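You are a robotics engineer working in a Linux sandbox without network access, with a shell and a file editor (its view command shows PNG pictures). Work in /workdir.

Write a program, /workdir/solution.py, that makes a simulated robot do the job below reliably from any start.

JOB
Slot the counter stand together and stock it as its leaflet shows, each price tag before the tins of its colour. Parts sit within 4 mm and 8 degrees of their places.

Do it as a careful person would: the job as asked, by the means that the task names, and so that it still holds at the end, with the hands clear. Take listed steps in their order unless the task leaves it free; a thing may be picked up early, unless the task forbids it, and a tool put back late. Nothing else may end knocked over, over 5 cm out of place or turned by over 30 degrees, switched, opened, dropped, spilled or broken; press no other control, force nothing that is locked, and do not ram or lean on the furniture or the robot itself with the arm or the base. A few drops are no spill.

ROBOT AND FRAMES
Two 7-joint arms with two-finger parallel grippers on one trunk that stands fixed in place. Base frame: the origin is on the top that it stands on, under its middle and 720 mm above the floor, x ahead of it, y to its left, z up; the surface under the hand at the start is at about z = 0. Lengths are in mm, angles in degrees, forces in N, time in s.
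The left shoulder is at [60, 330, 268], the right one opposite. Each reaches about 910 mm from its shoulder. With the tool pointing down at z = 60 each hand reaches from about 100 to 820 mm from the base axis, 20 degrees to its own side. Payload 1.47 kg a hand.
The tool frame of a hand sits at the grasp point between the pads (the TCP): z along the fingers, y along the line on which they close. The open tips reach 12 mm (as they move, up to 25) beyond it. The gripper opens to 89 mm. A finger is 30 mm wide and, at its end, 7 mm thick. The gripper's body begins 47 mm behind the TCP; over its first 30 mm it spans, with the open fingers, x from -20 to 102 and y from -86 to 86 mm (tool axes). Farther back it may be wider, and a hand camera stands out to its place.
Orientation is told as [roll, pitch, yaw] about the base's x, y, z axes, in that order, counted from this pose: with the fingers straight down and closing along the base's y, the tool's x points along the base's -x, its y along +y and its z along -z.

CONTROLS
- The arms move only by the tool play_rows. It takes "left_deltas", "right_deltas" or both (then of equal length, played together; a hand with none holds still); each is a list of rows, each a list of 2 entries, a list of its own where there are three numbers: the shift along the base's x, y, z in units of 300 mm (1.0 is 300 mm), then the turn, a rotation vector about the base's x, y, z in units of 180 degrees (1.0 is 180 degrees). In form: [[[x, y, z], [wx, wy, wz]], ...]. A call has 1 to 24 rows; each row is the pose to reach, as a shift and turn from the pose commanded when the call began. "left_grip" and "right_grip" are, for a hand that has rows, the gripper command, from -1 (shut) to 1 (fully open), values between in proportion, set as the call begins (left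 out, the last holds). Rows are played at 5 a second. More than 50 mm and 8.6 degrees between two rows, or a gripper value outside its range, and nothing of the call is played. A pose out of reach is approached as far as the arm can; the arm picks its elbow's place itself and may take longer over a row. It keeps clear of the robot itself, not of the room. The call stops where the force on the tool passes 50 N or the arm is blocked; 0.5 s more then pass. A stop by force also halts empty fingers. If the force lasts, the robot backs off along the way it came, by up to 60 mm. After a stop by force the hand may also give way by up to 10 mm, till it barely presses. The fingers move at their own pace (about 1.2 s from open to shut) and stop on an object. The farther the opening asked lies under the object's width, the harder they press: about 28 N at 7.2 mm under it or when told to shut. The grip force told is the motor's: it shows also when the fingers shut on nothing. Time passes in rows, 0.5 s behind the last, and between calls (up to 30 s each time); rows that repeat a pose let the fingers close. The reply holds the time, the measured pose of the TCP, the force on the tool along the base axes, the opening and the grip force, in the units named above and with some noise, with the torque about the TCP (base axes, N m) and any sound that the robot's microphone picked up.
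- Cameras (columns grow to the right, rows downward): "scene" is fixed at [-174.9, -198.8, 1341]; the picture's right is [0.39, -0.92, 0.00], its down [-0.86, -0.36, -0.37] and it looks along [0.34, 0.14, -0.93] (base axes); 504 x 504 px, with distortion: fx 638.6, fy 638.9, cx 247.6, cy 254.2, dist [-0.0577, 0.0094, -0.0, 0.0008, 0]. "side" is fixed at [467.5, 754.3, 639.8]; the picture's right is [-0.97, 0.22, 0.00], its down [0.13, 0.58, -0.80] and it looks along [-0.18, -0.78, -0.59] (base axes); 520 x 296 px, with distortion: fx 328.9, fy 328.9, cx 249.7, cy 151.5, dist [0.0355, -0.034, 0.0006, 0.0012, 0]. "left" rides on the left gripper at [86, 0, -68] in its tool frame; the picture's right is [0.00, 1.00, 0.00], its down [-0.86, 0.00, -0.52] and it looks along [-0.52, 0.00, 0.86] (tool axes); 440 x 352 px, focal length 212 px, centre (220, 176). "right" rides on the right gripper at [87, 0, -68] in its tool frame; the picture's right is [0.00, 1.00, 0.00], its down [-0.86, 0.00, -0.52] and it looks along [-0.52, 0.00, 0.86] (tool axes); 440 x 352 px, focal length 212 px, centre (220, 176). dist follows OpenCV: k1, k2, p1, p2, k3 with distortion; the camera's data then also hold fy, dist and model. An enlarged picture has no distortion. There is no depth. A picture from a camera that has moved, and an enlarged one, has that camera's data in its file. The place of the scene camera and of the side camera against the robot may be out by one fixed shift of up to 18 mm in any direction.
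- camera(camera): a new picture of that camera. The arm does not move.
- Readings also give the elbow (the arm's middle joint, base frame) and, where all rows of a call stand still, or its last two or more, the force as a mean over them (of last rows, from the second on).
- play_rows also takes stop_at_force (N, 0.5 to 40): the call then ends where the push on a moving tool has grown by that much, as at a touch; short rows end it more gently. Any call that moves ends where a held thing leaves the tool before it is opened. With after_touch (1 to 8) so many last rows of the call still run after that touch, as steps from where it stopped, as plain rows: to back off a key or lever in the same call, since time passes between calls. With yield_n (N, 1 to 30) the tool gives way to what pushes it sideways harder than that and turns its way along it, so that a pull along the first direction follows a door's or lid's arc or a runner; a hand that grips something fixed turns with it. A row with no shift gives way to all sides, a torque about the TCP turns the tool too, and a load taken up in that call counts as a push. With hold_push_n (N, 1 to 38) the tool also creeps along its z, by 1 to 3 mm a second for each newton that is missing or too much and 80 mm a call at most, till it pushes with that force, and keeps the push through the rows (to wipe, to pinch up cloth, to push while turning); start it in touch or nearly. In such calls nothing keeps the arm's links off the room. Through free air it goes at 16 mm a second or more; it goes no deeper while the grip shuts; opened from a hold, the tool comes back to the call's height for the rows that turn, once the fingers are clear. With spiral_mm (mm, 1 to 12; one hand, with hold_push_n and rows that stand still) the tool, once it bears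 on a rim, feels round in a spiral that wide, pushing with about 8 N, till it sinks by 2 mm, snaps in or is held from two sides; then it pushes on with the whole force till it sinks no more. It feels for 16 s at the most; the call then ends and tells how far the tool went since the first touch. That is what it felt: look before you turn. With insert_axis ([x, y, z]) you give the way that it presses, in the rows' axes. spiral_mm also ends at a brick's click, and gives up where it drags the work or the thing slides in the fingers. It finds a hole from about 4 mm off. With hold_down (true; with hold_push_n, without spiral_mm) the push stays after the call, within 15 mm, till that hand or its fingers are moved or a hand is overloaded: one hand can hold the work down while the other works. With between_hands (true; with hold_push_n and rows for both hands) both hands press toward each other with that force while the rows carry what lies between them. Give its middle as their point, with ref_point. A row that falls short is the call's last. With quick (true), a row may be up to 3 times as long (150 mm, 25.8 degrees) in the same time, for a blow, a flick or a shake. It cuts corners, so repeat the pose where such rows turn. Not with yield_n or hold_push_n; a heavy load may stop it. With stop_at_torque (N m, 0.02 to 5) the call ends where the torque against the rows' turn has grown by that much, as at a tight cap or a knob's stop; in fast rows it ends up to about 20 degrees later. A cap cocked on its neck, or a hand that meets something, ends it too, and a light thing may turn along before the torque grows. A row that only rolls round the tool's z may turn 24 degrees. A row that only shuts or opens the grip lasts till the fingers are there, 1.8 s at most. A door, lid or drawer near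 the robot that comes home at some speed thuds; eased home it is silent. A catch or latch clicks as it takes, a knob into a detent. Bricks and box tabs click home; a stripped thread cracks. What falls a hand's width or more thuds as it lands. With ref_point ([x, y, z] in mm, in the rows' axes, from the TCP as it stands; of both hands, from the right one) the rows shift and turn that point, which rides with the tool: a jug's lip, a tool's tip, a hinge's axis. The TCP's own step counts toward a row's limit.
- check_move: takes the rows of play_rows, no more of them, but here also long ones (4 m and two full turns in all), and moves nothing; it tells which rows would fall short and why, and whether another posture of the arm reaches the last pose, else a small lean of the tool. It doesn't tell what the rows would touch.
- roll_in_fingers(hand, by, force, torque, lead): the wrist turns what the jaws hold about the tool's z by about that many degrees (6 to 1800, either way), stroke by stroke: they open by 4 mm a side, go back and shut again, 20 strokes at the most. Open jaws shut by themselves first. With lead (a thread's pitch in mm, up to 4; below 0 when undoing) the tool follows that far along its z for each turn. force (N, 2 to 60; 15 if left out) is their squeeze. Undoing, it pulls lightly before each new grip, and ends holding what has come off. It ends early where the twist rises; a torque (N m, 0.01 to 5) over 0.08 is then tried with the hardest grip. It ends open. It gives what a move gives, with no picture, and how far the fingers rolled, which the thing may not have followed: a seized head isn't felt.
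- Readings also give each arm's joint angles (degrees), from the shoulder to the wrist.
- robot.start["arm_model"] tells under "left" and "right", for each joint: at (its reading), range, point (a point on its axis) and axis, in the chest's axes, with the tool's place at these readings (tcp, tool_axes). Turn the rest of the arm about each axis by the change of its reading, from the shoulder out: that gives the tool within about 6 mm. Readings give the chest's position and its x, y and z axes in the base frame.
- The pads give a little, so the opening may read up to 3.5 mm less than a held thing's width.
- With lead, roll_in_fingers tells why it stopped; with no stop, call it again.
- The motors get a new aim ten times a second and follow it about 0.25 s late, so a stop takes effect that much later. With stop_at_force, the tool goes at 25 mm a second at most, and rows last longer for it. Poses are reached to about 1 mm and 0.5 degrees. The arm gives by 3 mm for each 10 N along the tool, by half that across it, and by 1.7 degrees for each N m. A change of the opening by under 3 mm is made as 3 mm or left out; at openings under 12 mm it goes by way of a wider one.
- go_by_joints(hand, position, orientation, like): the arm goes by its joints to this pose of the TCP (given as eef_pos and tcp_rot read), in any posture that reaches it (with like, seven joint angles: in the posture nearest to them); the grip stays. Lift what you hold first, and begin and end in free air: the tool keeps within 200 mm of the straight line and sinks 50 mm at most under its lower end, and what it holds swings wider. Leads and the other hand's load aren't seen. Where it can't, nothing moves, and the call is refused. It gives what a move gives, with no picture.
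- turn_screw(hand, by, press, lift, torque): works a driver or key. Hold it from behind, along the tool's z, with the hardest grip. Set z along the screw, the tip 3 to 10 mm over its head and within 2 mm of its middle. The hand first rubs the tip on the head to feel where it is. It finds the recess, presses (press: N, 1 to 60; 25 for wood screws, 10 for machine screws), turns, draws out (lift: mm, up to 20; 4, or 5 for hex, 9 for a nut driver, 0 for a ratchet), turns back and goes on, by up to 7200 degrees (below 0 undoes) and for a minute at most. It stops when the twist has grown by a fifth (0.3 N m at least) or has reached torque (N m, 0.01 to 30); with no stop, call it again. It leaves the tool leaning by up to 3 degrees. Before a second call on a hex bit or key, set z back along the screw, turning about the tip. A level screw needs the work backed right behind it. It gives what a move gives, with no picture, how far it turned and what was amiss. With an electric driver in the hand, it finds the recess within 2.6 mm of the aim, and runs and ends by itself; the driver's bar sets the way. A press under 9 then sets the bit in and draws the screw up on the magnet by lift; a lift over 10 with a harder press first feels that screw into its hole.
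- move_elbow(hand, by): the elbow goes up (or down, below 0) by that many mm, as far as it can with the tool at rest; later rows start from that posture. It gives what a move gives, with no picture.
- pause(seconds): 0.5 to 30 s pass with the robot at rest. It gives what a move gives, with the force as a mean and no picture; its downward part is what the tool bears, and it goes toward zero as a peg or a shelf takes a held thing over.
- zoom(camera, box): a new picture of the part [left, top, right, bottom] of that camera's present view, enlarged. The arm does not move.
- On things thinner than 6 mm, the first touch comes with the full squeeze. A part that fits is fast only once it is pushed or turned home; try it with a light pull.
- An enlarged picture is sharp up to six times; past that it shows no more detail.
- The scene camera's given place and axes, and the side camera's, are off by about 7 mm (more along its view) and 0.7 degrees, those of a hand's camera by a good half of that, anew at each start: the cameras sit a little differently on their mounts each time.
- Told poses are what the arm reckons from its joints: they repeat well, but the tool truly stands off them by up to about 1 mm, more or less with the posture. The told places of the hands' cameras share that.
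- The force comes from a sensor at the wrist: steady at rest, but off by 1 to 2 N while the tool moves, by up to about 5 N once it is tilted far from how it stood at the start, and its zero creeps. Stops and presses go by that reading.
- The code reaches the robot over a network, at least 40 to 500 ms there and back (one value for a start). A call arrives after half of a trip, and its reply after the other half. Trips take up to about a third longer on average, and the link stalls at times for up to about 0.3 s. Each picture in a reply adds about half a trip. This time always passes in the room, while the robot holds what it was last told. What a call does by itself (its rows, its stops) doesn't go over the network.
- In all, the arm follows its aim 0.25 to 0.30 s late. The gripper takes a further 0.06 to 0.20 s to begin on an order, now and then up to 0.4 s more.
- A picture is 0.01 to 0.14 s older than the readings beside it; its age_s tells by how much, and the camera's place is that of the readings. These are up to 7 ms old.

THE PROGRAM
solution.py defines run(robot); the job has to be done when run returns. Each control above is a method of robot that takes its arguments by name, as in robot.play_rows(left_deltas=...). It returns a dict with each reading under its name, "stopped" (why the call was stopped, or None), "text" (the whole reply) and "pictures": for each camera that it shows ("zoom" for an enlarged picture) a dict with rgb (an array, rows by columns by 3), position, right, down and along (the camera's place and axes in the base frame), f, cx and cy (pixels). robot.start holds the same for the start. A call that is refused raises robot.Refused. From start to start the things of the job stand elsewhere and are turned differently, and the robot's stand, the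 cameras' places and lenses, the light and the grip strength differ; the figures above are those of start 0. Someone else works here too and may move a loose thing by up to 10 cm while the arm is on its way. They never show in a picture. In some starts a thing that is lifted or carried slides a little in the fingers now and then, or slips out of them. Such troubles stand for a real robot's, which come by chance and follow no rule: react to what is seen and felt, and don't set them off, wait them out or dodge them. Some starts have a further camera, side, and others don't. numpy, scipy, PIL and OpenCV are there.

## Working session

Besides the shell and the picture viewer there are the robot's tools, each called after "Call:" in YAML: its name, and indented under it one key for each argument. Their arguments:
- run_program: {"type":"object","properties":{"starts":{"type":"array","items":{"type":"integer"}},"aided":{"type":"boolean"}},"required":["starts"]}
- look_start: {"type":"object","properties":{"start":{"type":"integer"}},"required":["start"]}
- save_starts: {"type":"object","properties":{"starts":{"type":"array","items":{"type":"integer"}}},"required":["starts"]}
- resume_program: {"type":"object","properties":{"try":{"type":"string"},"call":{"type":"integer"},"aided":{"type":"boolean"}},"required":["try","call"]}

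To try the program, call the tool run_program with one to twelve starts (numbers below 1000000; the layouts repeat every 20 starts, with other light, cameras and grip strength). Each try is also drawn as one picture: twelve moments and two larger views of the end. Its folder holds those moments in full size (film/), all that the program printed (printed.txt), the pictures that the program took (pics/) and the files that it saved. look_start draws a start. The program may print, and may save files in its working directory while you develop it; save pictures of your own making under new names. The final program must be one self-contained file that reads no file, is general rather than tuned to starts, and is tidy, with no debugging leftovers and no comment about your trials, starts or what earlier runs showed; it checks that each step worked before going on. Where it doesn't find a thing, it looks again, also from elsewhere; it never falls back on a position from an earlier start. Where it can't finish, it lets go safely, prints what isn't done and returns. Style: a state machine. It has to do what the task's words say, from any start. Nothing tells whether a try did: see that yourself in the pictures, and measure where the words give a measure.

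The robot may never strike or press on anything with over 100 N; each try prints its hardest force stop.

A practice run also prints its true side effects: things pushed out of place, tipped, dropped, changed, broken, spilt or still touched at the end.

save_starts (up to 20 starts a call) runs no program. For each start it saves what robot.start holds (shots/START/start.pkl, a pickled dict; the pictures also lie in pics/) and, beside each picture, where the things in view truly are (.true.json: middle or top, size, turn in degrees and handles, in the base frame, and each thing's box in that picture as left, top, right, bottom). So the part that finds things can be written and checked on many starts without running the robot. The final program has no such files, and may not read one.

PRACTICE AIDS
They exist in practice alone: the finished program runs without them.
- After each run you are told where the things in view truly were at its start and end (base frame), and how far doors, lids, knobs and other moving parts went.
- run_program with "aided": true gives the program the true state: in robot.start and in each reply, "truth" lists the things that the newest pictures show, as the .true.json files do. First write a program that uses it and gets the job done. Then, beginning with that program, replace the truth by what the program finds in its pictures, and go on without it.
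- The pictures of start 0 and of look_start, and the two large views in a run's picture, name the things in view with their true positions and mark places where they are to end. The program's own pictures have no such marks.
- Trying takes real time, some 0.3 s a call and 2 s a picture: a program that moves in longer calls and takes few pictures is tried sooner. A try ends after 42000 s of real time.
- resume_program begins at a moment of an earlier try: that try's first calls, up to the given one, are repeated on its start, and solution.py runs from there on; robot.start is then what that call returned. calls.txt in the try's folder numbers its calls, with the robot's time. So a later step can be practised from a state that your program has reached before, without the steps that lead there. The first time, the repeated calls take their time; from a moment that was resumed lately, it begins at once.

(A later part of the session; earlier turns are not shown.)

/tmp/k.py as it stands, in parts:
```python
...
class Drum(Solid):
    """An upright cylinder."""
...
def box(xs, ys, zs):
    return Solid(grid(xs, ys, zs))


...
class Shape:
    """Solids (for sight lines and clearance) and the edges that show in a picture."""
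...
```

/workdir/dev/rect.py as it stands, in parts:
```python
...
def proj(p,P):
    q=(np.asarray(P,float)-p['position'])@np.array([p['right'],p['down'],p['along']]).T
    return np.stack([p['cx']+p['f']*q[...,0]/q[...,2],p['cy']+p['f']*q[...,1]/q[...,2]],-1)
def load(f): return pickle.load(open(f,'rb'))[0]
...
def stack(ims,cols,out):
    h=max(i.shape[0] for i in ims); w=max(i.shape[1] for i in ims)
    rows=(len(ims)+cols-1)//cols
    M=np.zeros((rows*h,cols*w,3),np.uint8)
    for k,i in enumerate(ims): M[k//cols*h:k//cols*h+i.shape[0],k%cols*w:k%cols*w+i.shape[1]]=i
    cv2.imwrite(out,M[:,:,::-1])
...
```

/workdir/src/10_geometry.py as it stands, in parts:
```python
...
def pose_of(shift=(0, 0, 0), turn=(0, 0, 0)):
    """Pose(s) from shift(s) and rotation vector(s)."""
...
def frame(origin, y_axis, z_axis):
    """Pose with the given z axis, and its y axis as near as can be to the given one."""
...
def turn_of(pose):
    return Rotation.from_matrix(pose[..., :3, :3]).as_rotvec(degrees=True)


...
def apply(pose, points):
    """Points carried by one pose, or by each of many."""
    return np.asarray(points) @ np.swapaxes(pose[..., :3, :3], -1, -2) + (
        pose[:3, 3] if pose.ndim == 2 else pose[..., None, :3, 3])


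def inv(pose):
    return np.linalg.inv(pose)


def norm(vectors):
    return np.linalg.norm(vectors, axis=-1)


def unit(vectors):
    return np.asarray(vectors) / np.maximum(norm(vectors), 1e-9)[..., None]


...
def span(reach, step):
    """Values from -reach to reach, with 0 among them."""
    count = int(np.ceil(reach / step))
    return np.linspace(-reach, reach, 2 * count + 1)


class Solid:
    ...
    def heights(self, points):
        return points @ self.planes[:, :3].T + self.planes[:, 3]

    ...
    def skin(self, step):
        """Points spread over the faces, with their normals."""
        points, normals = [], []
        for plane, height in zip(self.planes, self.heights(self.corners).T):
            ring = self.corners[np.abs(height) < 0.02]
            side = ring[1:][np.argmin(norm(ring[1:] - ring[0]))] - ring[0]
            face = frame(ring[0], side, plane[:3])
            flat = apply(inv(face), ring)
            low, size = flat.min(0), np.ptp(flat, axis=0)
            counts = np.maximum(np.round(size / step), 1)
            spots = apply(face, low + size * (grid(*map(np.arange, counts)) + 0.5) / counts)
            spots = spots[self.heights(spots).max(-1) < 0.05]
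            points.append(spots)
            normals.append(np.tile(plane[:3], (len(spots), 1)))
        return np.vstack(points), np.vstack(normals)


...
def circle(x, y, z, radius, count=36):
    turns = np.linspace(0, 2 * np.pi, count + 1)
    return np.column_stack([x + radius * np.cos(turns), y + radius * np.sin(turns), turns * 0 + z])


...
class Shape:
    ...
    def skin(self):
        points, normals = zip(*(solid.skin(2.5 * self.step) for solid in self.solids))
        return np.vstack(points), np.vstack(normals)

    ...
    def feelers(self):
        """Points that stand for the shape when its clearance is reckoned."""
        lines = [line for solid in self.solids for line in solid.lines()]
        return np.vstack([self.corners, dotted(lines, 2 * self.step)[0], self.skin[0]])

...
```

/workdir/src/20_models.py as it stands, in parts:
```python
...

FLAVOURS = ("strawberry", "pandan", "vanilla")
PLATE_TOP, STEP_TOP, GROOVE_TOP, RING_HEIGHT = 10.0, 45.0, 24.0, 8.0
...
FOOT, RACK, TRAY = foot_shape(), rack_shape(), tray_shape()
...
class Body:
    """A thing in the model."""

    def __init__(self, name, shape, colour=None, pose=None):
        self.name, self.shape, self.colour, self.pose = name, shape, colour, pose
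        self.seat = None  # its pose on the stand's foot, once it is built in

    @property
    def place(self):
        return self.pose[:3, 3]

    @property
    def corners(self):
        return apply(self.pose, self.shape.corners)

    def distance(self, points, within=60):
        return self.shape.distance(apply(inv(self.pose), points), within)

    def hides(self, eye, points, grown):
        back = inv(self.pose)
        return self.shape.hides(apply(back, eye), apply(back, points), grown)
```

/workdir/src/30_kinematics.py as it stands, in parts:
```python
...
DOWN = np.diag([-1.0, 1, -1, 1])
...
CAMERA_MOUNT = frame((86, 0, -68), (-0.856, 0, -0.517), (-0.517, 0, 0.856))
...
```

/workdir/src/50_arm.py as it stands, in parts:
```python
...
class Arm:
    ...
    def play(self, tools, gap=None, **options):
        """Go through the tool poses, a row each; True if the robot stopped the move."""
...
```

View /workdir/my/m.png

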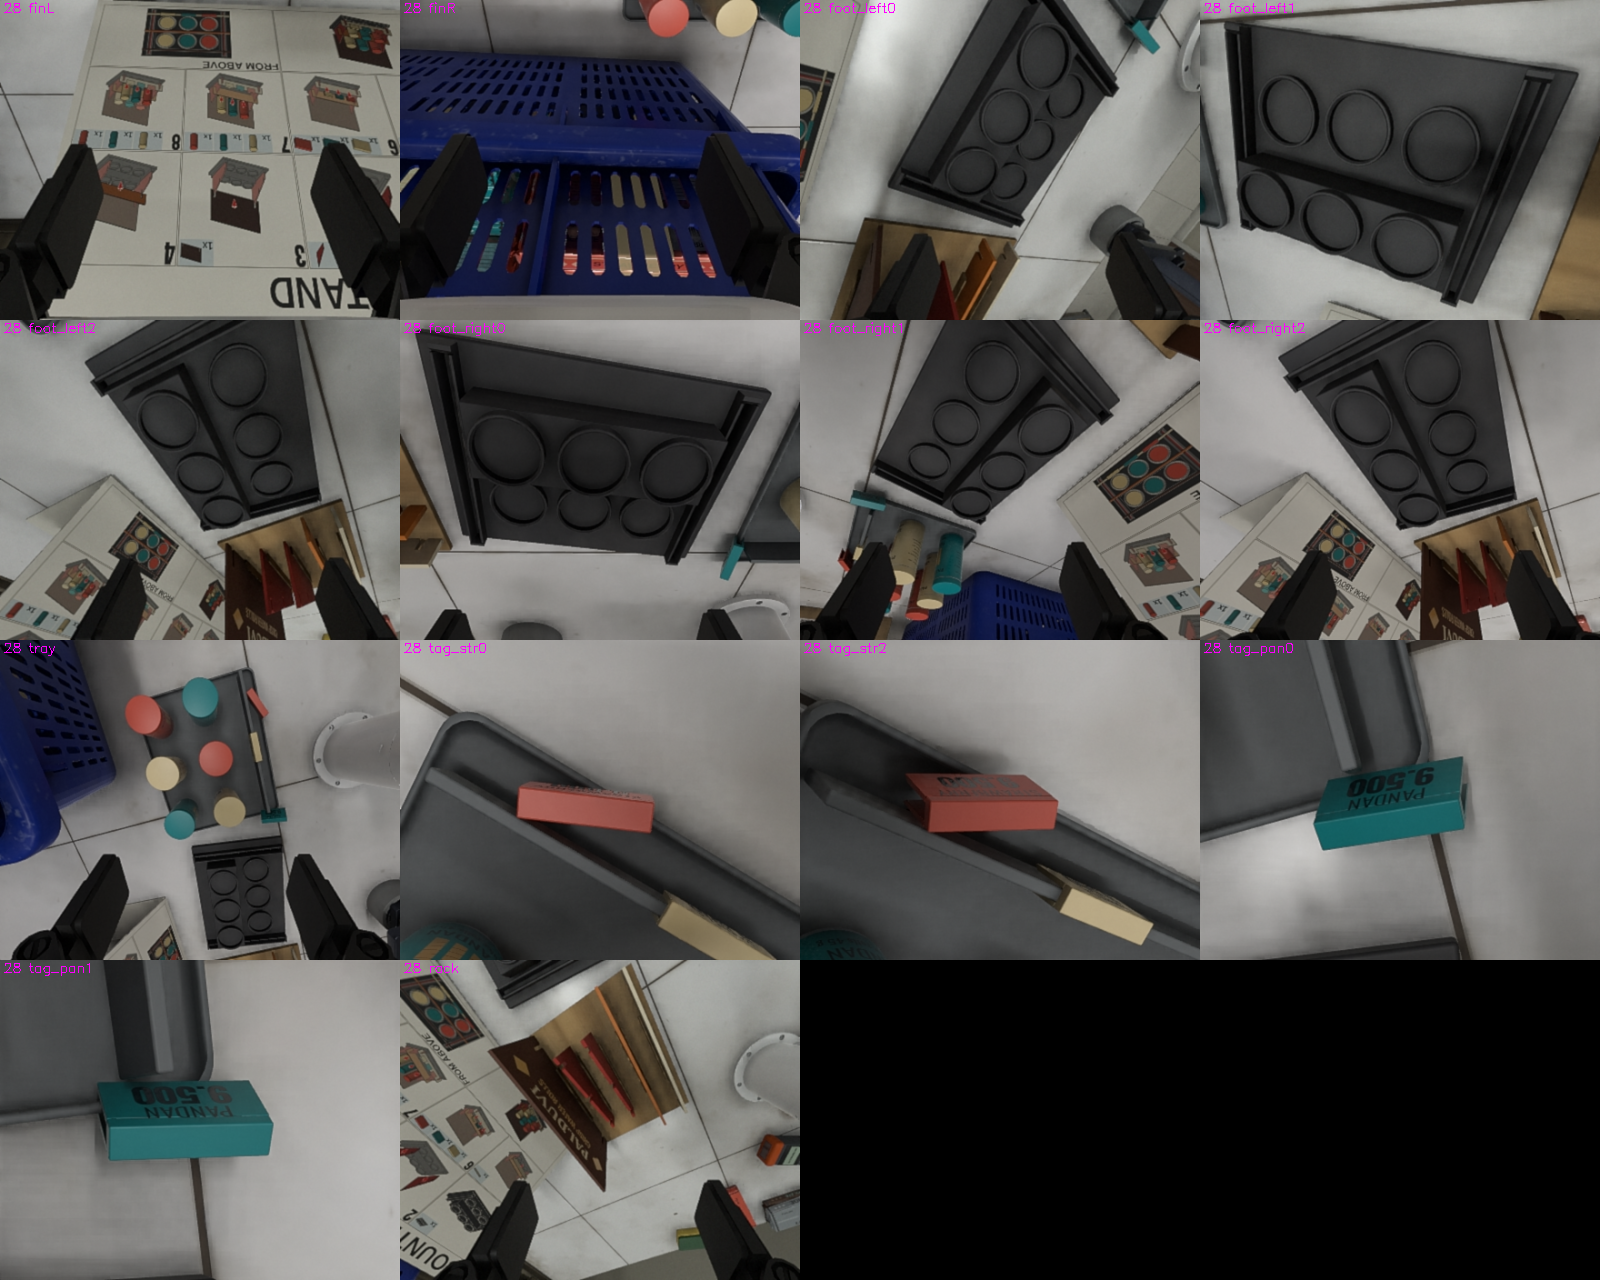

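```bash
cd /workdir && cat > src/40_vision.py <<'EOF'
# ------------------------------------------------------------------ vision

# Under white light: log(red / green), log(blue / green), and the greatest brightness against the table's.
COLOURS = {"strawberry": (0.95, -0.17, 2), "pandan": (-1.2, -0.03, 2), "vanilla": (0.12, -0.38, 2),
           "red": (1.4, -0.2, 1), "brown": (0.65, -0.55, 0.6), "orange": (0.62, -1.0, 2),
           "cream": (0.12, -0.34, 2), "wood": (0.27, -0.6, 1.2), "grey": (0, 0, 0.55), "blue": (-0.2, 1.1, 1)}
ANY_WAY = np.ones(6)
FLAT_WAY = np.array([1, 1, 0, 0, 0, 1])


class Camera:
    """A camera; `pose` is how it truly sits against its told place."""

    def __init__(self, name, picture):
        self.name, self.pose, self.cast = name, np.eye(4), np.zeros(2)
        self.whole = View(self, picture)
        self.balance(self.whole)

    def balance(self, view):
        """Learn the colour cast from the bright, pale parts of a wide view."""
        pale = (view.brightness > 0.6) & (norm(view.chroma) < 0.4)
        if pale.any():
            self.cast = np.median(view.chroma[pale], axis=0)


class View:
    """A picture, where it was taken from, and the parts of the robot that were in the way."""

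    def __init__(self, camera, picture, screens=()):
        self.camera, self.screens = camera, list(screens)
        self.pose = self.told = frame(picture["position"], picture["down"], picture["along"])
        self.focal, self.centre = picture["f"], np.array([picture["cx"], picture["cy"]]) - 0.5
        self.rgb = cv2.GaussianBlur(np.asarray(picture["rgb"], np.float32), (0, 0), 0.9)
        self.size = np.array(self.rgb.shape[1::-1])
        self.maps = {}

    @property
    def eye(self):
        return self.pose @ self.camera.pose

    def pixels(self, points):
        local = apply(inv(self.eye), points)
        return self.centre + self.focal * local[..., :2] / np.maximum(local[..., 2:], 1)

    def rays(self, pixels):
        """Directions through the pixels, in the camera's axes."""
        return np.column_stack([(pixels - self.centre) / self.focal, np.ones(len(pixels))])

    def pixel_size(self, points):
        return np.maximum(apply(inv(self.eye), points)[..., 2], 20) / self.focal

    def read(self, image, points):
        """The image's values where the points show; zero outside it."""
        pixels = np.rint(self.pixels(points))
        spots = np.clip(pixels, 0, self.size - 1).astype(int)
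        values = image[spots[..., 1], spots[..., 0]]
        values[(spots != pixels).any(-1)] = 0
        return values

    def sees(self, points, bodies, own=None):
        pixels = self.pixels(points)
        seen = ((pixels > 3) & (pixels < self.size - 4)).all(-1)
        for body in [*bodies, *self.screens]:
            seen[seen] = ~body.hides(self.eye[:3, 3], points[seen], -0.3 if body is own else 1.2)
        return seen

    # colours

    @cached_property
    def chroma(self):
        logs = np.log(self.rgb + 6)
        return logs[..., ::2] - logs[..., 1:2]

    @cached_property
    def brightness(self):
        return self.rgb.max(-1) / max(np.percentile(self.rgb[::4, ::4].max(-1), 90), 1)

    def likeness(self, colour):
        """For each pixel, from 0 to 1, how well it has that colour, in light or in shade."""
        if colour not in self.maps:
            *tint, brightest = COLOURS[colour]
            chroma = self.chroma - self.camera.cast
            depth = np.clip(chroma @ tint / max(np.dot(tint, tint), 1e-6), 0.65, 2.2)
            off = norm(chroma - depth[..., None] * tint) / (0.07 + 0.17 * depth * max(norm(tint), 0.3))
            self.maps[colour] = np.float32((self.brightness < brightest) / (1 + off**4))
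        return self.maps[colour]

    # edges

    @cached_property
    def slopes(self):
        """The squared colour gradient, with its direction as a doubled angle, against the grain."""
        across, down = cv2.Sobel(self.rgb, -1, 1, 0) / 8, cv2.Sobel(self.rgb, -1, 0, 1) / 8
        slopes = np.dstack([(across**2 - down**2).sum(-1), 2 * (across * down).sum(-1)])
        return slopes / np.float32(np.clip(8 * np.percentile(norm(slopes[::3, ::3]), 35), 0.8, 12))

    def edge_map(self, blur):
        """Thin edges with their directions, spread over about `blur` pixels."""
        if "thin" not in self.maps:
            power = norm(self.slopes)
            crest = (power / (cv2.dilate(power, np.ones((3, 3))) + 1e-6)) ** 3
            self.maps["thin"] = self.slopes * (crest / (power + 2))[..., None]
        blur = 1.5 ** max(round(np.log(blur) / np.log(1.5)), 0)
        if blur not in self.maps:
            spread = cv2.GaussianBlur(self.maps["thin"], (0, 0), blur) * np.float32(1.8 * blur)
            self.maps[blur] = spread / np.maximum(norm(spread), 1)[..., None]
        return self.maps[blur]

    def outline(self, body, bodies):
        """The body's edge points in sight, their directions (camera axes) and normals in the picture."""
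        into_view = inv(self.eye) @ body.pose
        dots, ways = body.shape.edges(inv(into_view)[:3, 3])
        ways = ways @ into_view[:3, :3].T
        planes = np.cross(unit(apply(into_view, dots)), ways)
        kept = (norm(planes) > 0.2) & self.sees(apply(body.pose, dots), bodies, body)
        return dots[kept], ways[kept], unit(planes[kept, :2])

    def match(self, body, bodies, reach):
        """Edge points of the body, the sight plane of the picture's edge by each, and where there is one."""
        dots, ways, normals = self.outline(body, bodies)
        if not len(dots):
            return dots, ways, np.zeros(0, bool)
        points = apply(body.pose, dots)
        pixels, reach = self.pixels(points), np.clip(reach / self.pixel_size(points), 1.5, 40)[:, None]
        steps = span(np.ceil(reach.max()) + 1, 1)
        spots = np.float32(pixels[:, None] + steps[:, None] * normals[:, None])
        slopes = cv2.remap(self.slopes, spots, None, cv2.INTER_CUBIC)
        strength = np.sqrt(np.maximum(2 * (slopes * doubled(normals)[:, None]).sum(-1) - norm(slopes), 0))
        before, at, after = strength[:, :-2], strength[:, 1:-1], strength[:, 2:]
        offsets = steps[1:-1] + 0.5 * (after - before) / np.maximum(2 * at - before - after, 1e-6)
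        merit = ((at >= before) & (at > after) & (at > 1) & (np.abs(offsets) < reach)) * at / (at + 2)
        merit = merit / (1 + 2 * (offsets / reach) ** 2)
        offset = np.take_along_axis(offsets, merit.argmax(-1)[:, None], -1)
        return dots, unit(np.cross(self.rays(pixels + offset * normals), ways)), merit.max(-1) > 0


def doubled(normals):
    return np.stack([normals[..., 0] ** 2 - normals[..., 1] ** 2, 2 * normals[..., 0] * normals[..., 1]], -1)


def thinned(count, most):
    """Indices of at most so many of `count` items, evenly spread."""
    return np.linspace(0, count - 1, min(count, most)).astype(int)


def leverage(pose, points, normals):
    """How far a shift or turn of the pose, in its own axes, moves the points along the normals."""
    moments = np.radians(np.cross(points - pose[:3, 3], normals))
    return np.hstack([normals @ pose[:3, :3], moments @ pose[:3, :3]])


def fit(views, shown, bodies, play, reaches=(2.5, 1.5, 1, 0.7)):
    """Move things until the edges of the `shown` bodies lie on those in the views.

    `play` gives, for each body, view or camera that may move, how far it may well
    be off in each of its own six directions. Returns the same for what doubt is left.
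    """
    things = list(play)
    starts, scale = [thing.pose for thing in things], np.concatenate([play[thing] for thing in things])
    state = np.zeros(len(scale))
    for reach in reaches:
        matches = [(view, body, *view.match(body, bodies, reach)) for view in views for body in shown]
        for _ in range(4):
            stiffness, pull = np.eye(len(state)), -state
            for view, body, dots, planes, found in matches:
                points, normals = apply(body.pose, dots[found]), planes[found] @ view.eye[:3, :3].T
                misses, grain = ((points - view.eye[:3, 3]) * normals).sum(-1), view.pixel_size(points)
                rows = np.zeros((len(points), len(things), 6))
                for index, thing in enumerate(things):
                    if thing in (body, body.base):
                        rows[:, index] = leverage(thing.pose, points, normals)
                    elif thing in (view, view.camera):
                        rows[:, index] = -leverage(view.eye, points, normals)
                rows = rows.reshape(len(points), len(state)) * scale
                weights = (1 + (misses / np.maximum(0.6 * reach, grain)) ** 2) ** -2 / (0.5 + 2 * grain**2)
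                stiffness, pull = stiffness + rows.T * weights @ rows, pull - rows.T @ (weights * misses)
            state = state + np.linalg.solve(stiffness, pull)
            for thing, start, step in zip(things, starts, (state * scale).reshape(-1, 6)):
                thing.pose = start @ pose_of(step[:3], step[3:])
    return dict(zip(things, (np.sqrt(np.diag(inv(stiffness))) * scale).reshape(-1, 6)))


def merits(views, body, bodies, poses, blur):
    """How well edges and colour bear out each of the poses, which lie near the body's own."""
    total, weight = np.zeros(len(poses)), 0.2
    for view in views:
        dots, _, normals = view.outline(body, bodies)
        skin = body.shape.skin[view.sees(apply(body.pose, body.shape.skin), bodies, body)]
        if len(dots) and len(skin):
            some, share = thinned(len(dots), 200), min(4 * len(dots) / len(body.shape.dots), 1)
            edges = view.read(view.edge_map(blur / view.pixel_size(body.place)), apply(poses, dots[some]))
            colour = view.read(view.likeness(body.colour), apply(poses, skin[thinned(len(skin), 80)]))
            total += share * ((edges * doubled(normals[some])).sum(-1).mean(-1) + colour.mean(-1)) / 2
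            weight += share
    return total / weight


def climb(views, body, bodies, play, rounds=6):
    """Move the body, within about its play, to where it best suits the views; returns its merit there."""
    chance, size = np.random.default_rng(0), norm(body.shape.high - body.shape.low) / 2
    for turn in range(rounds):
        steps = chance.normal(size=(300, 6)) * chance.uniform(0.2, 1, (300, 1)) * play * 0.62**turn
        steps[0] = 0
        poses = body.pose @ pose_of(steps[:, :3], steps[:, 3:])
        blur = max(0.3 * 0.62**turn * max(*play[:3], size * np.radians(max(play[3:]))), 0.5)
        body.pose = poses[merits(views, body, bodies, poses, blur).argmax()]
    fit(views, [body], bodies, {body: play}, (2, 1))
    return merits(views, body, bodies, body.pose[None], 0.6)[0]


def support(views, body, bodies):
    """What shares of the body's edges and of its skin the views bear out, and what share they see."""
    edges = np.concatenate([view.match(body, bodies, 0.8)[2] for view in views])
    skin = apply(body.pose, body.shape.skin)
    colour = np.concatenate([view.read(view.likeness(body.colour), skin[view.sees(skin, bodies, body)])
                             for view in views])
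    return edges.sum() / max(len(edges), 1), colour.sum() / max(len(colour), 1), len(edges) / len(body.shape.dots)


EOF
python3 - <<'EOF'
import re
s=open('src/10_geometry.py').read()
s=s.replace('''        """Points spread over the faces, with their normals."""
        points, normals = [], []''','''        """Points spread over the faces."""
        points = []''').replace('''            spots = spots[self.heights(spots).max(-1) < 0.05]
            points.append(spots)
            normals.append(np.tile(plane[:3], (len(spots), 1)))
        return np.vstack(points), np.vstack(normals)''','''            points.append(spots[self.heights(spots).max(-1) < 0.05])
        return np.vstack(points)''').replace('''        points, normals = zip(*(solid.skin(2.5 * self.step) for solid in self.solids))
        return np.vstack(points), np.vstack(normals)''','''        return np.vstack([solid.skin(2.5 * self.step) for solid in self.solids])''').replace('self.skin[0]])','self.skin])')
open('src/10_geometry.py','w').write(s)
s=open('src/20_models.py').read()
s=s.replace('''    """A thing in the model."""

    def __init__(self, name, shape, colour=None, pose=None):
        self.name, self.shape, self.colour, self.pose = name, shape, colour, pose
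        self.seat = None  # its pose on the stand's foot, once it is built in
''','''    """A thing in the model; once built into the stand, it goes with its `base`, the foot."""

    def __init__(self, name, shape, colour=None, pose=None):
        self.name, self.shape, self.colour = name, shape, colour
        self.base, self.own_pose = None, pose

    @property
    def pose(self):
        return self.own_pose if self.base is None else self.base.pose @ self.own_pose

    @pose.setter
    def pose(self, pose):
        self.own_pose = pose if self.base is None else inv(self.base.pose) @ pose

    def rest_on(self, base):
        pose, self.base = self.pose, base
        self.pose = pose
''')
open('src/20_models.py','w').write(s)
EOF
cat > dev/lib.py <<'EOF'
import glob,pickle,sys,time,os
sys.path.insert(0,'/workdir/dev')
from rect import stack
for f in sorted(glob.glob('/workdir/src/*.py')): exec(compile(open(f).read(),f,'exec'))
np.set_printoptions(suppress=True,precision=2,linewidth=170)
def six(p): return np.r_[p[:3,3],turn_of(p)]
def overlay(view,shown,bodies,w=800,gamma=.7,crop=None):
    im=(255*(np.clip(view.rgb,0,255)/255)**gamma).astype(np.uint8); o=np.zeros(2)
    if crop is not None:
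        px=view.pixels(crop); lo=np.clip(px.min(0)-10,0,view.size-20).astype(int); hi=np.clip(px.max(0)+10,lo+20,view.size).astype(int); im=im[lo[1]:hi[1],lo[0]:hi[0]]; o=lo
    s=w/max(im.shape[:2]); im=cv2.resize(im,None,fx=s,fy=s,interpolation=cv2.INTER_CUBIC if s>1 else cv2.INTER_AREA)
    for b in shown:
        d,_,ok=view.match(b,bodies,0.8)
        for p,k in zip((view.pixels(apply(b.pose,d))-o+.5)*s-.5,ok): cv2.circle(im,tuple(int(v) for v in np.rint(p*8)),6,(0,255,0) if k else (255,0,255),-1,cv2.LINE_AA,3)
    return im
def tpose(t,z=None): return pose_of([*t['centre'][:2],t['centre'][2] if z is None else z],[0,0,t['yaw']])
EOF
cat > dev/t1.py <<'EOF'
exec(open('/workdir/dev/lib.py').read())
for d in sys.argv[1:]:
    T,log=pickle.load(open(d+'/data.pkl','rb'))
    cams={}; views=[]
    for l,c,p,r in log:
        if l.startswith('foot_'):
            cams.setdefault(c,Camera(c,p)); views.append(View(cams[c],p))
    print(views[0].size,[k for k in log[0][2]])
    t=[t for t in T if t['name']=='stand foot'][0]
    foot=Body('foot',FOOT,'grey',tpose(t,0)); P0=foot.pose; t0=time.time()
    seen=[]
    for v in views:
        foot.pose=P0
        m=climb([v],foot,[foot],np.array([6,6,4,.7,.7,1.5]),7); fit([v],[foot],[foot],{foot:10*ANY_WAY})
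        print(v.camera.name,round(m,2),six(inv(P0)@foot.pose),np.array(support([v],foot,[foot])),six(inv(v.pose)@P0@inv(foot.pose)@v.pose)); seen.append(overlay(v,[foot],[foot],800,crop=foot.corners))
    print(time.time()-t0)
stack(seen[:4],2,'my/m.png')
EOF
python3 dev/t1.py runs/007_start8 runs/008_start11 runs/008_start28
```

```text
[440 352] ['position', 'right', 'down', 'along', 'f', 'cx', 'cy', 'age_s', 'rgb']
left 0.58 [ 1.23 -5.8  -9.05 -0.14 -0.21  0.42] [0.72 0.97 0.59] [  0.58   2.04 -10.58  -0.25  -0.39   0.18]
left 0.58 [ 4.14  2.5  -9.71  0.07 -0.61 -0.02] [0.78 0.98 0.69] [ -3.06   3.74 -10.06  -0.03   0.53   0.31]
left 0.57 [ -5.21   0.89 -10.57   0.78  -0.29  -0.03] [0.78 0.98 0.57] [ -4.86   4.13 -10.99   0.03   0.6    0.58]
right 0.58 [ 0.41 -4.9   2.54 -0.55 -0.6  -0.03] [0.69 0.98 0.65] [ 2.38 -2.32 -0.92  0.63 -0.34 -0.39]
right 0.58 [ 4.19  2.42  1.56  1.06 -0.54 -0.02] [0.8  0.97 0.59] [ 2.75  0.52 -0.85  1.07 -0.34 -0.38]
right 0.59 [-4.57  1.17  1.48  0.75  0.36 -0.3 ] [0.76 0.99 0.57] [-3.71 -1.47 -1.46  0.61  0.6   0.2 ]
1.7660481929779053
[440 352] ['position', 'right', 'down', 'along', 'f', 'cx', 'cy', 'age_s', 'rgb']
left 0.52 [-2.8  -0.83  0.86  0.5  -0.34  0.99] [0.77 0.86 0.58] [ 1.77  2.61  2.15  0.06 -0.82  0.82]
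left 0.58 [-0.81  2.83  1.3  -0.05  0.03  0.86] [0.82 0.96 0.59] [-0.71  3.88  2.7   0.37 -0.14  0.76]
left 0.53 [-1.2   2.12 -1.02 -0.81 -0.42  1.09] [0.77 0.92 0.57] [-0.65  5.85  2.03  0.79 -0.47  1.09]
right 0.56 [ 0.   -0.67  4.66  0.39  0.04  0.59] [0.66 0.96 0.65] [ 1.58 -1.11  4.28  0.39 -0.46  0.38]
right 0.58 [ 0.13 -0.63  3.1  -1.01  0.61  0.4 ] [0.74 0.99 0.55] [ 2.85  2.23  3.47  1.01 -0.71 -0.17]
right 0.59 [ 0.38  1.52  3.3  -0.27 -0.45  0.61] [0.81 0.98 0.56] [-1.2  -0.46  3.13  0.5   0.16  0.61]
1.6912972927093506
[440 352] ['position', 'right', 'down', 'along', 'f', 'cx', 'cy', 'age_s', 'rgb']
left 0.58 [-0.72 -4.61  0.85 -0.46 -0.01  0.66] [0.72 0.98 0.6 ] [-0.58 -2.72 -2.21 -0.03 -0.68  0.43]
left 0.6 [-3.09  3.03 -1.78  0.47 -0.41  0.47] [0.74 0.99 0.67] [-5.03 -0.09 -1.41  0.57  0.27  0.46]
left 0.58 [-5.31 -2.21  0.1   0.95  0.14  0.28] [0.74 0.98 0.57] [-6.9  -0.78 -2.15  0.48  0.38  0.79]
right 0.57 [-4.21 -2.96 -2.52 -0.51  0.08  0.17] [0.68 0.98 0.65] [ 4.34  2.55 -2.7   0.5  -0.01  0.22]
right 0.58 [ 4.43 -2.45 -3.38  0.79 -0.39  0.25] [0.78 0.98 0.58] [ 6.88  4.73 -2.55  0.79 -0.44 -0.11]
right 0.59 [-1.91  4.29 -3.05  1.03  0.43 -0.02] [0.75 0.99 0.56] [-0.17  3.54 -3.39  0.78  0.56  0.56]
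1.6970210075378418
```

View /workdir/my/m.png

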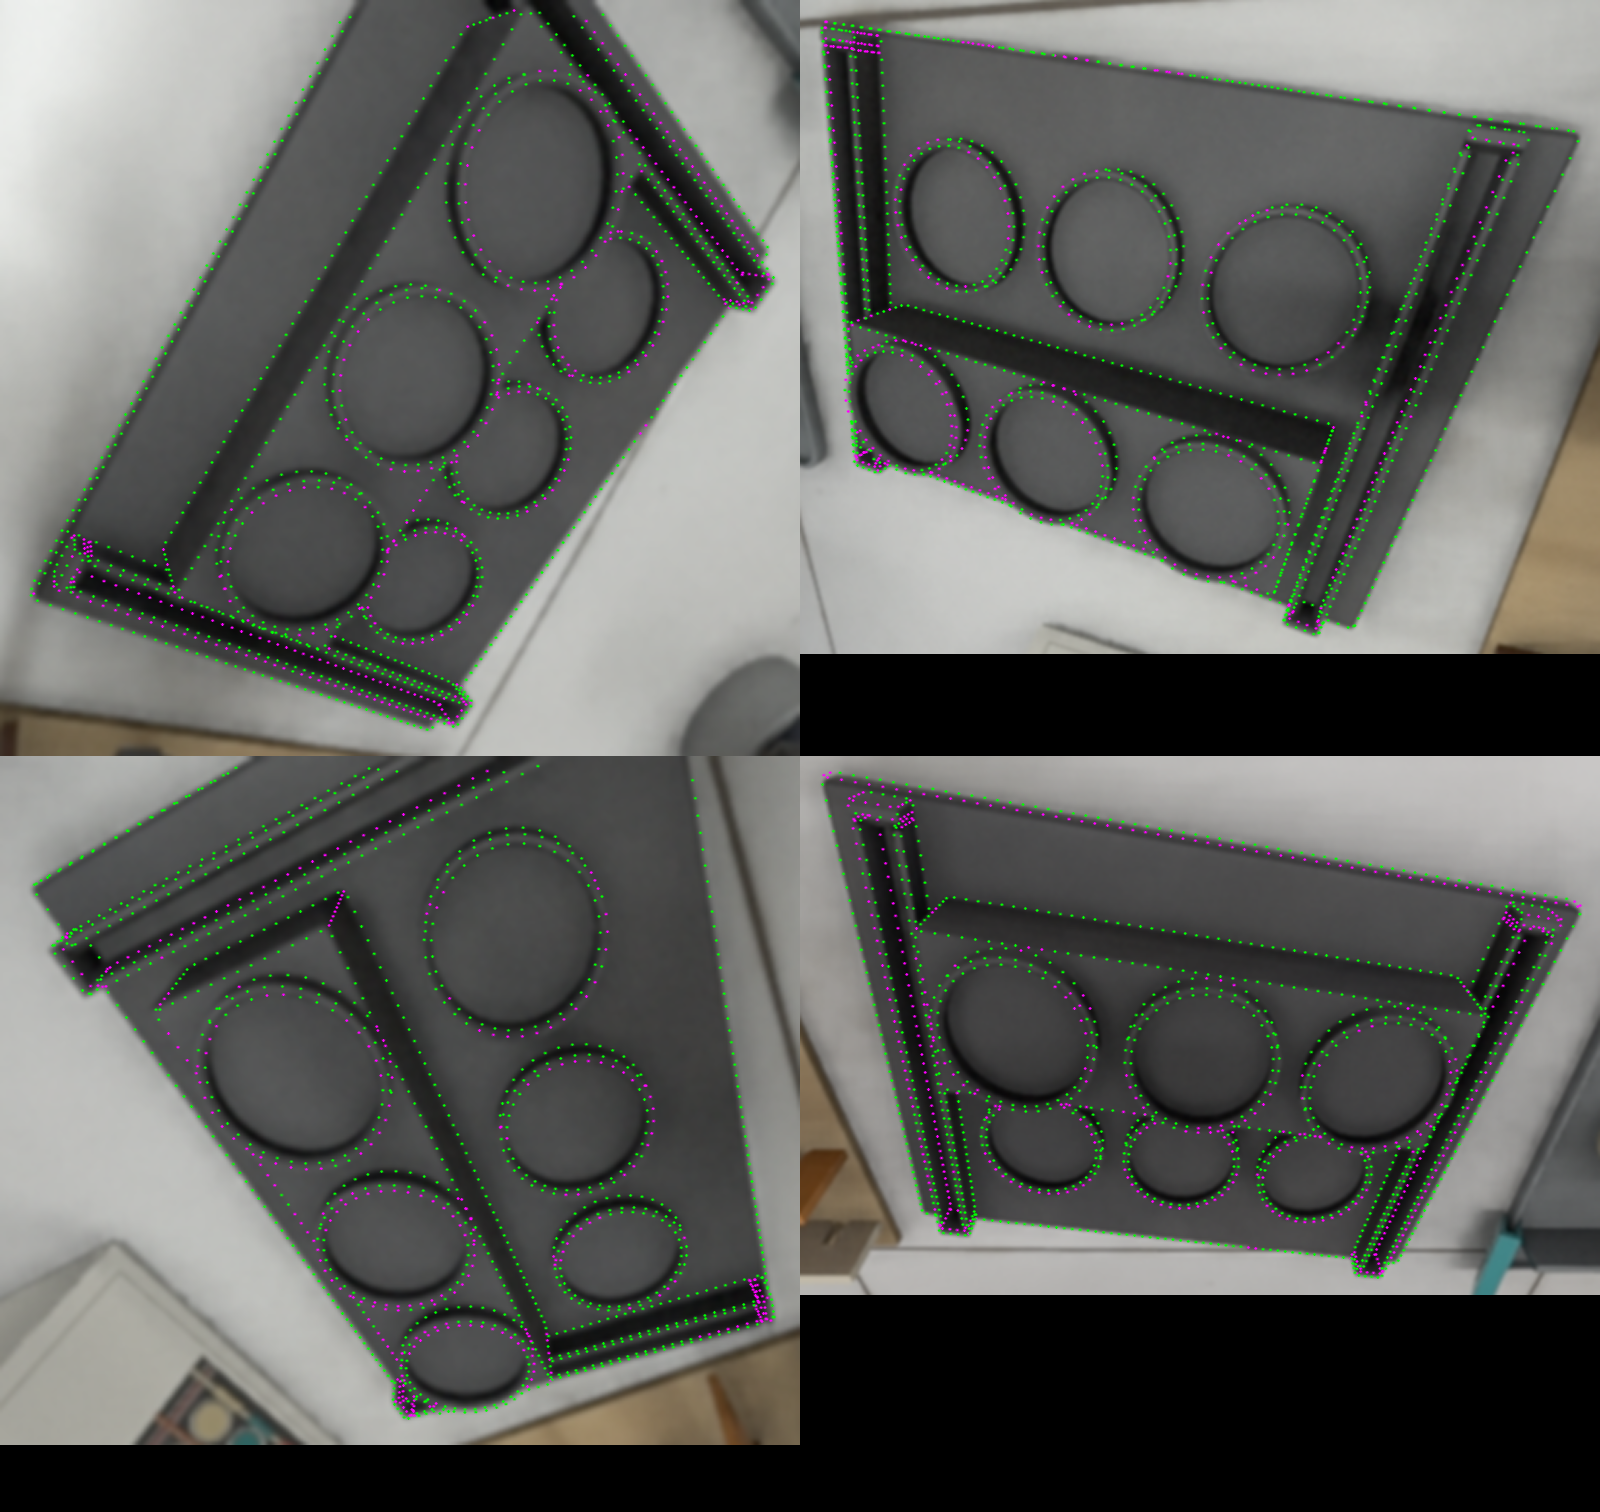

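```bash
cd /workdir && cat > dev/t1.py <<'EOF'
exec(open('/workdir/dev/lib.py').read())
for d in sys.argv[1:]:
    T,log=pickle.load(open(d+'/data.pkl','rb'))
    cams={}; views=[]
    for l,c,p,r in log:
        if l.startswith('foot_'):
            cams.setdefault(c,Camera(c,p)); views.append(View(cams[c],p))
            tool=pose_of(r[c+'_eef_pos'],Rotation.from_euler('xyz',r[c+'_tcp_rot'],degrees=True).as_rotvec(degrees=True))@DOWN
            if l[-1]=='0': print(l,six(inv(tool@CAMERA_MOUNT)@views[-1].told),p['f'],p['cx'],p['cy'],p['age_s'])
    t=[t for t in T if t['name']=='stand foot'][0]
    foot=Body('foot',FOOT,'grey',tpose(t,0)); P0=foot.pose; t0=time.time()
    for c in cams.values():
        v=[v for v in views if v.camera is c][0]; foot.pose=P0
        m=climb([v],foot,[foot],np.array([6,6,4,.7,.7,1.5]),7)
        c.pose=inv(v.pose)@P0@inv(foot.pose)@v.pose
    foot.pose=P0
    play={foot:np.array([20,20,.1,.02,.02,5]),**{c:np.array([9,9,9,1,1,1]) for c in cams.values()}}
    fit(views,[foot],[foot],play,(8,5,3,2,1))
    play.update({v:np.array([.5,.5,.5,.06,.06,.06]) for v in views})
    r=fit(views,[foot],[foot],play,(2,1,.7))
    print('foot',six(inv(P0)@foot.pose),r[foot])
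    for c in cams.values(): print(c.name,six(c.pose),r[c])
    for v in views:
        a=six(inv(v.told)@v.pose); P=foot.pose; v.pose=v.told; fit([v],[foot],[foot],{foot:10*ANY_WAY}); print('  ',a,six(inv(P)@foot.pose)); foot.pose=P
EOF
python3 dev/t1.py runs/007_start8 runs/008_start11 runs/008_start28
```

```text
foot_left0 [ 0.58  0.18  2.53 -0.03  0.01  0.11] 247.1 237.6 204.7 0.015
foot_right0 [-0.44  0.9   0.86 -0.06  0.02  0.1 ] 317.7 212.1 263.2 0.024
foot [-0.08 -0.45  0.08  0.   -0.01 -0.28] [0.26 0.26 0.1  0.02 0.02 0.22]
left [ -1.81   3.34 -10.43  -0.08   0.12   0.52] [0.64 0.5  0.33 0.08 0.16 0.19]
right [ 1.74 -0.59 -1.2   0.84 -0.33 -0.04] [0.71 0.47 0.32 0.09 0.18 0.17]
   [-0.07 -0.03  0.52 -0.02 -0.04 -0.  ] [ 0.03 -0.04  0.39 -0.37 -0.47  0.31]
   [ 0.31 -0.18  0.04  0.01  0.04 -0.  ] [ 0.43  0.32  0.09  0.26 -0.25 -0.05]
   [-0.24  0.21 -0.56  0.    0.    0.01] [-0.48 -0.04 -0.8   0.35  0.02 -0.02]
   [ 0.15 -0.22  0.35  0.   -0.02  0.01] [-0.09  0.25  0.69  0.17 -0.2   0.08]
   [ 0.17 -0.06 -0.15  0.02  0.    0.  ] [ 0.32  0.04 -0.08  0.38  0.04  0.04]
   [-0.32  0.28 -0.19 -0.02  0.02 -0.01] [-0.07 -0.33 -0.18  0.61 -0.43 -0.22]
foot_left0 [ 0.42  0.65 -0.12  0.12 -0.06  0.03] 248.5 231.1 205.8 0.044
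foot_right0 [-0.26  0.37  0.71  0.06  0.05 -0.09] 313.9 223.3 260.0 0.037
foot [ 0.21 -0.32  0.16 -0.02  0.    0.43] [0.29 0.29 0.1  0.02 0.02 0.19]
left [-0.64  3.32  2.15  0.19 -0.23  0.49] [0.59 0.54 0.34 0.09 0.13 0.17]
right [-0.26 -0.37  3.61  0.54  0.02  0.01] [0.6  0.52 0.33 0.1  0.14 0.15]
   [-0.05  0.03  0.   -0.01 -0.02  0.01] [ 0.01  0.19 -0.05  0.4   0.11  0.17]
   [ 0.43  0.04  0.22 -0.02  0.05 -0.03] [-0.53 -0.07  0.42 -0.13  0.1  -0.14]
   [-0.38 -0.07 -0.22  0.03 -0.03  0.02] [ 0.66 -0.04 -0.77 -0.5  -0.41  0.18]
   [-0.03 -0.18  0.42 -0.   -0.02  0.03] [-0.09 -0.25  0.5  -0.13  0.07  0.17]
   [ 0.05  0.19 -0.27  0.01 -0.   -0.03] [-0.28 -0.24 -0.99 -0.71  0.19 -0.04]
   [-0.02 -0.01 -0.15 -0.01  0.02  0.  ] [ 0.17 -0.18 -0.38 -0.46 -0.01 -0.04]
foot_left0 [ 0.44 -0.    0.08  0.05  0.05 -0.11] 248.0 239.1 205.5 0.035
foot_right0 [-0.3   0.51  0.78  0.02  0.05 -0.11] 318.8 213.2 264.1 0.049
foot [-0.35 -0.4   0.07  0.   -0.    0.56] [0.26 0.26 0.1  0.02 0.02 0.22]
left [-3.03 -0.2  -1.19  0.47  0.01  0.  ] [0.61 0.5  0.33 0.08 0.15 0.19]
right [ 2.99  3.95 -2.95  0.73  0.34 -0.19] [0.71 0.48 0.33 0.09 0.18 0.17]
   [-0.02  0.25  0.22 -0.03 -0.03  0.01] [ 0.22 -0.11 -0.21 -0.21 -0.35  0.3 ]
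   [ 0.27 -0.26  0.16  0.01  0.02 -0.  ] [ 0.17  0.02  0.69  0.04  0.03 -0.04]
   [-0.24  0.02 -0.38  0.02  0.   -0.  ] [-0.73 -0.06 -0.54  0.6   0.1  -0.12]
   [ 0.04 -0.12  0.34 -0.02 -0.01  0.01] [ 0.04  0.48  0.57  0.22  0.05 -0.01]
   [ 0.25  0.13 -0.23 -0.01  0.01 -0.  ] [ 0.19 -0.17 -0.24  0.38  0.25  0.06]
   [-0.28 -0.01 -0.11  0.02  0.   -0.01] [-0.65 -0.18 -0.04  0.6  -0.04 -0.11]
```

```bash
cd /workdir && python3 - <<'EOF'
s=open('src/40_vision.py').read()
a=s.index('class Camera:'); b=s.index('    def pixels(self, points):')
s=s[:a]+'''def told_pose(picture):
    return frame(picture["position"], picture["down"], picture["along"])


class Camera:
    """A camera; `pose` is how it truly sits against its told place."""

    def __init__(self, name, picture):
        self.name, self.pose, self.cast = name, np.eye(4), np.zeros(2)
        self.whole = View(Station(self, told_pose(picture)), picture)
        self.balance(self.whole)

    def balance(self, view):
        """Learn the colour cast from the bright, pale parts of a wide view."""
        pale = (view.brightness > 0.6) & (norm(view.chroma) < 0.4)
        if pale.any():
            self.cast = np.median(view.chroma[pale], axis=0)


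class Station:
    """Where a camera stood for one or more views, and what parts of the robot were in the way."""

    def __init__(self, camera, pose, screens=()):
        self.camera, self.pose, self.screens = camera, pose, list(screens)


class View:
    """A picture, and how things in the model show in it."""

    def __init__(self, station, picture):
        self.station, self.camera = station, station.camera
        self.focal, self.centre = picture["f"], np.array([picture["cx"], picture["cy"]]) - 0.5
        self.rgb = cv2.GaussianBlur(np.asarray(picture["rgb"], np.float32), (0, 0), 0.7)
        self.size = np.array(self.rgb.shape[1::-1])
        self.maps = {}

    @property
    def eye(self):
        return self.station.pose @ self.camera.pose

'''+s[b:]
s=s.replace('*self.screens]','*self.station.screens]').replace('thing in (view, view.camera)','thing in (view.station, view.camera)')
open('src/40_vision.py','w').write(s)
EOF
cat > dev/t2.py <<'EOF'
exec(open('/workdir/dev/lib.py').read())
def mk(q):
    blocks = [box((-q['px'], q['px']), (-q['py'], q['py']), (q['pz0'], q['pz1'])), box((-q['sx'], q['sx']), (q['sy0'], q['sy1']), (q['top'], q['sz']))]
    for x in (-q['gx'], q['gx']):
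        for side in (-1, 1):
            blocks += [box((x + side * q['gi'], x + side * q['go']), (-q['gl'], q['gl']), (q['top'], q['gz'])),
                       box((x - q['ew'], x + q['ew']), (side * q['e0'], side * q['e1']), (q['top'], q['ez']))]
    lines = [line for block in blocks for line in block.lines()]
    rings = []
    for x in (-q['rx'], 0, q['rx']):
        for y, floor in ((-q['ry0'], q['top']), (q['ry1'], q['sz'])):
            rings.append(Drum(q['ro'], floor, floor + q['rh'], x, y))
            lines += [circle(x, y, floor + q['rh'], q['ro']), circle(x, y, floor + q['rh'], q['ri']), circle(x, y, floor, q['ro'])]
    return Shape(blocks + rings, lines,3.97)
Q=dict(px=124.6,py=87.6,pz0=.4,pz1=9.6,sx=91,sy0=7,sy1=60,top=10,sz=45,gx=105,gi=4.9,go=6.9,gl=80.8,gz=24,ew=6.9,e0=82.8,e1=85.8,ez=24,rx=62,ry0=33,ry1=33,ro=26,ri=24,rh=8)
FIX={'gx','top'}
groups=[]
for k in 'ABCD':
    vs=[]; st=None
    for n in ('all','fl','fr','bl','br'):
        p,T=pickle.load(open(f'runs/003_start0/{k}_{n}.pkl','rb'))
        st=st or Station(Camera('x',p),told_pose(p)); vs.append(View(st,p))
    t=[t for t in pickle.load(open('runs/003_start0/A_all.pkl','rb'))[1] if t['name']=='stand foot'][0]
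    foot=Body('foot',mk(Q),'grey',tpose(t,0)); climb(vs[:1],foot,[foot],np.array([6,6,4,.7,.7,1.5]),7)
    groups.append((vs[1:],foot)); print([round(float(v.pixel_size(foot.place)),2) for v in vs])
def refine(mk,Q,FIX,groups,rounds=5,reach=(1.5,1.2,1,.7,.7,.5)):
    names=[n for n in Q if n not in FIX]
    from scipy.spatial import cKDTree
    for it in range(rounds):
        S=mk(Q); D=[]
        for n in names:
            for e in (1e-3,-1e-3):
                S2=mk({**Q,n:Q[n]+e})
                if len(S2.dots)==len(S.dots): D.append((S2.dots-S.dots)/e); break
        D=np.stack(D,1); tree=cKDTree(S.dots); H=np.eye(len(names))*3; g=np.zeros(len(names)); rs=[]
        for vs,b in groups:
            b.shape=S; oth=getattr(b,'others',[]); fit(vs,[b],[b]+oth,{b:10*ANY_WAY},(reach[it],)*2)
            A=[];r=[]
            for v in vs:
                d,pl,ok=v.match(b,[b]+oth,reach[it]); d,pl=d[ok],pl[ok]; N=pl@v.eye[:3,:3].T; P=apply(b.pose,d); m=((P-v.eye[:3,3])*N).sum(-1)
                w=1/(1+(m/(.6*reach[it]))**2)
                A.append(np.hstack([np.einsum('nkj,nj->nk',D[tree.query(d)[1]],N@b.pose[:3,:3]),leverage(b.pose,P,N)])*w[:,None]); r.append(m*w); rs.append(m)
            A=np.vstack(A); r=np.concatenate(r); B=A[:,-6:]; A=A[:,:-6]; A=A-B@np.linalg.lstsq(B,A,rcond=None)[0]
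            H+=A.T@A; g-=A.T@r
        for n,d in zip(names,np.linalg.solve(H,g)): Q[n]=round(Q[n]+float(d),3)
        print(round(np.median(np.abs(np.concatenate(rs))),3),len(np.concatenate(rs)))
    print({k:round(v,1) for k,v in Q.items()})
if __name__=='__main__':
    refine(mk,Q,FIX,groups,6)
    for vs,b in groups: print(six(b.pose))
    stack([overlay(groups[i][0][j],[groups[i][1]],[groups[i][1]],800,.55) for i,j in ((0,0),(1,1),(2,2),(3,3))],2,'my/m.png')
EOF
python3 dev/t2.py
```

```text
[0.77, 0.2, 0.2, 0.18, 0.18]
[0.75, 0.22, 0.22, 0.2, 0.2]
[0.76, 0.18, 0.24, 0.18, 0.25]
[0.76, 0.19, 0.19, 0.22, 0.23]
0.194 1410
0.139 1362
0.123 1334
0.104 1274
0.096 1276
0.079 1185
{'px': 124.3, 'py': 87.4, 'pz0': -0.4, 'pz1': 9.9, 'sx': 91.4, 'sy0': 6.8, 'sy1': 60.5, 'top': 10, 'sz': 44.3, 'gx': 105, 'gi': 5.0, 'go': 6.7, 'gl': 80.6, 'gz': 24.0, 'ew': 6.9, 'e0': 82.7, 'e1': 85.5, 'ez': 24.2, 'rx': 62.1, 'ry0': 32.3, 'ry1': 33.2, 'ro': 26.6, 'ri': 24.6, 'rh': 7.7}
[323.7   -0.6   -6.19   0.57  -0.15 -88.03]
[325.99  -0.98  -3.31  -0.02  -0.39 -88.33]
[316.64   7.23  -3.73   0.65   0.12 -88.  ]
[307.91  -0.12  -3.99  -0.51   0.12 -87.91]
```

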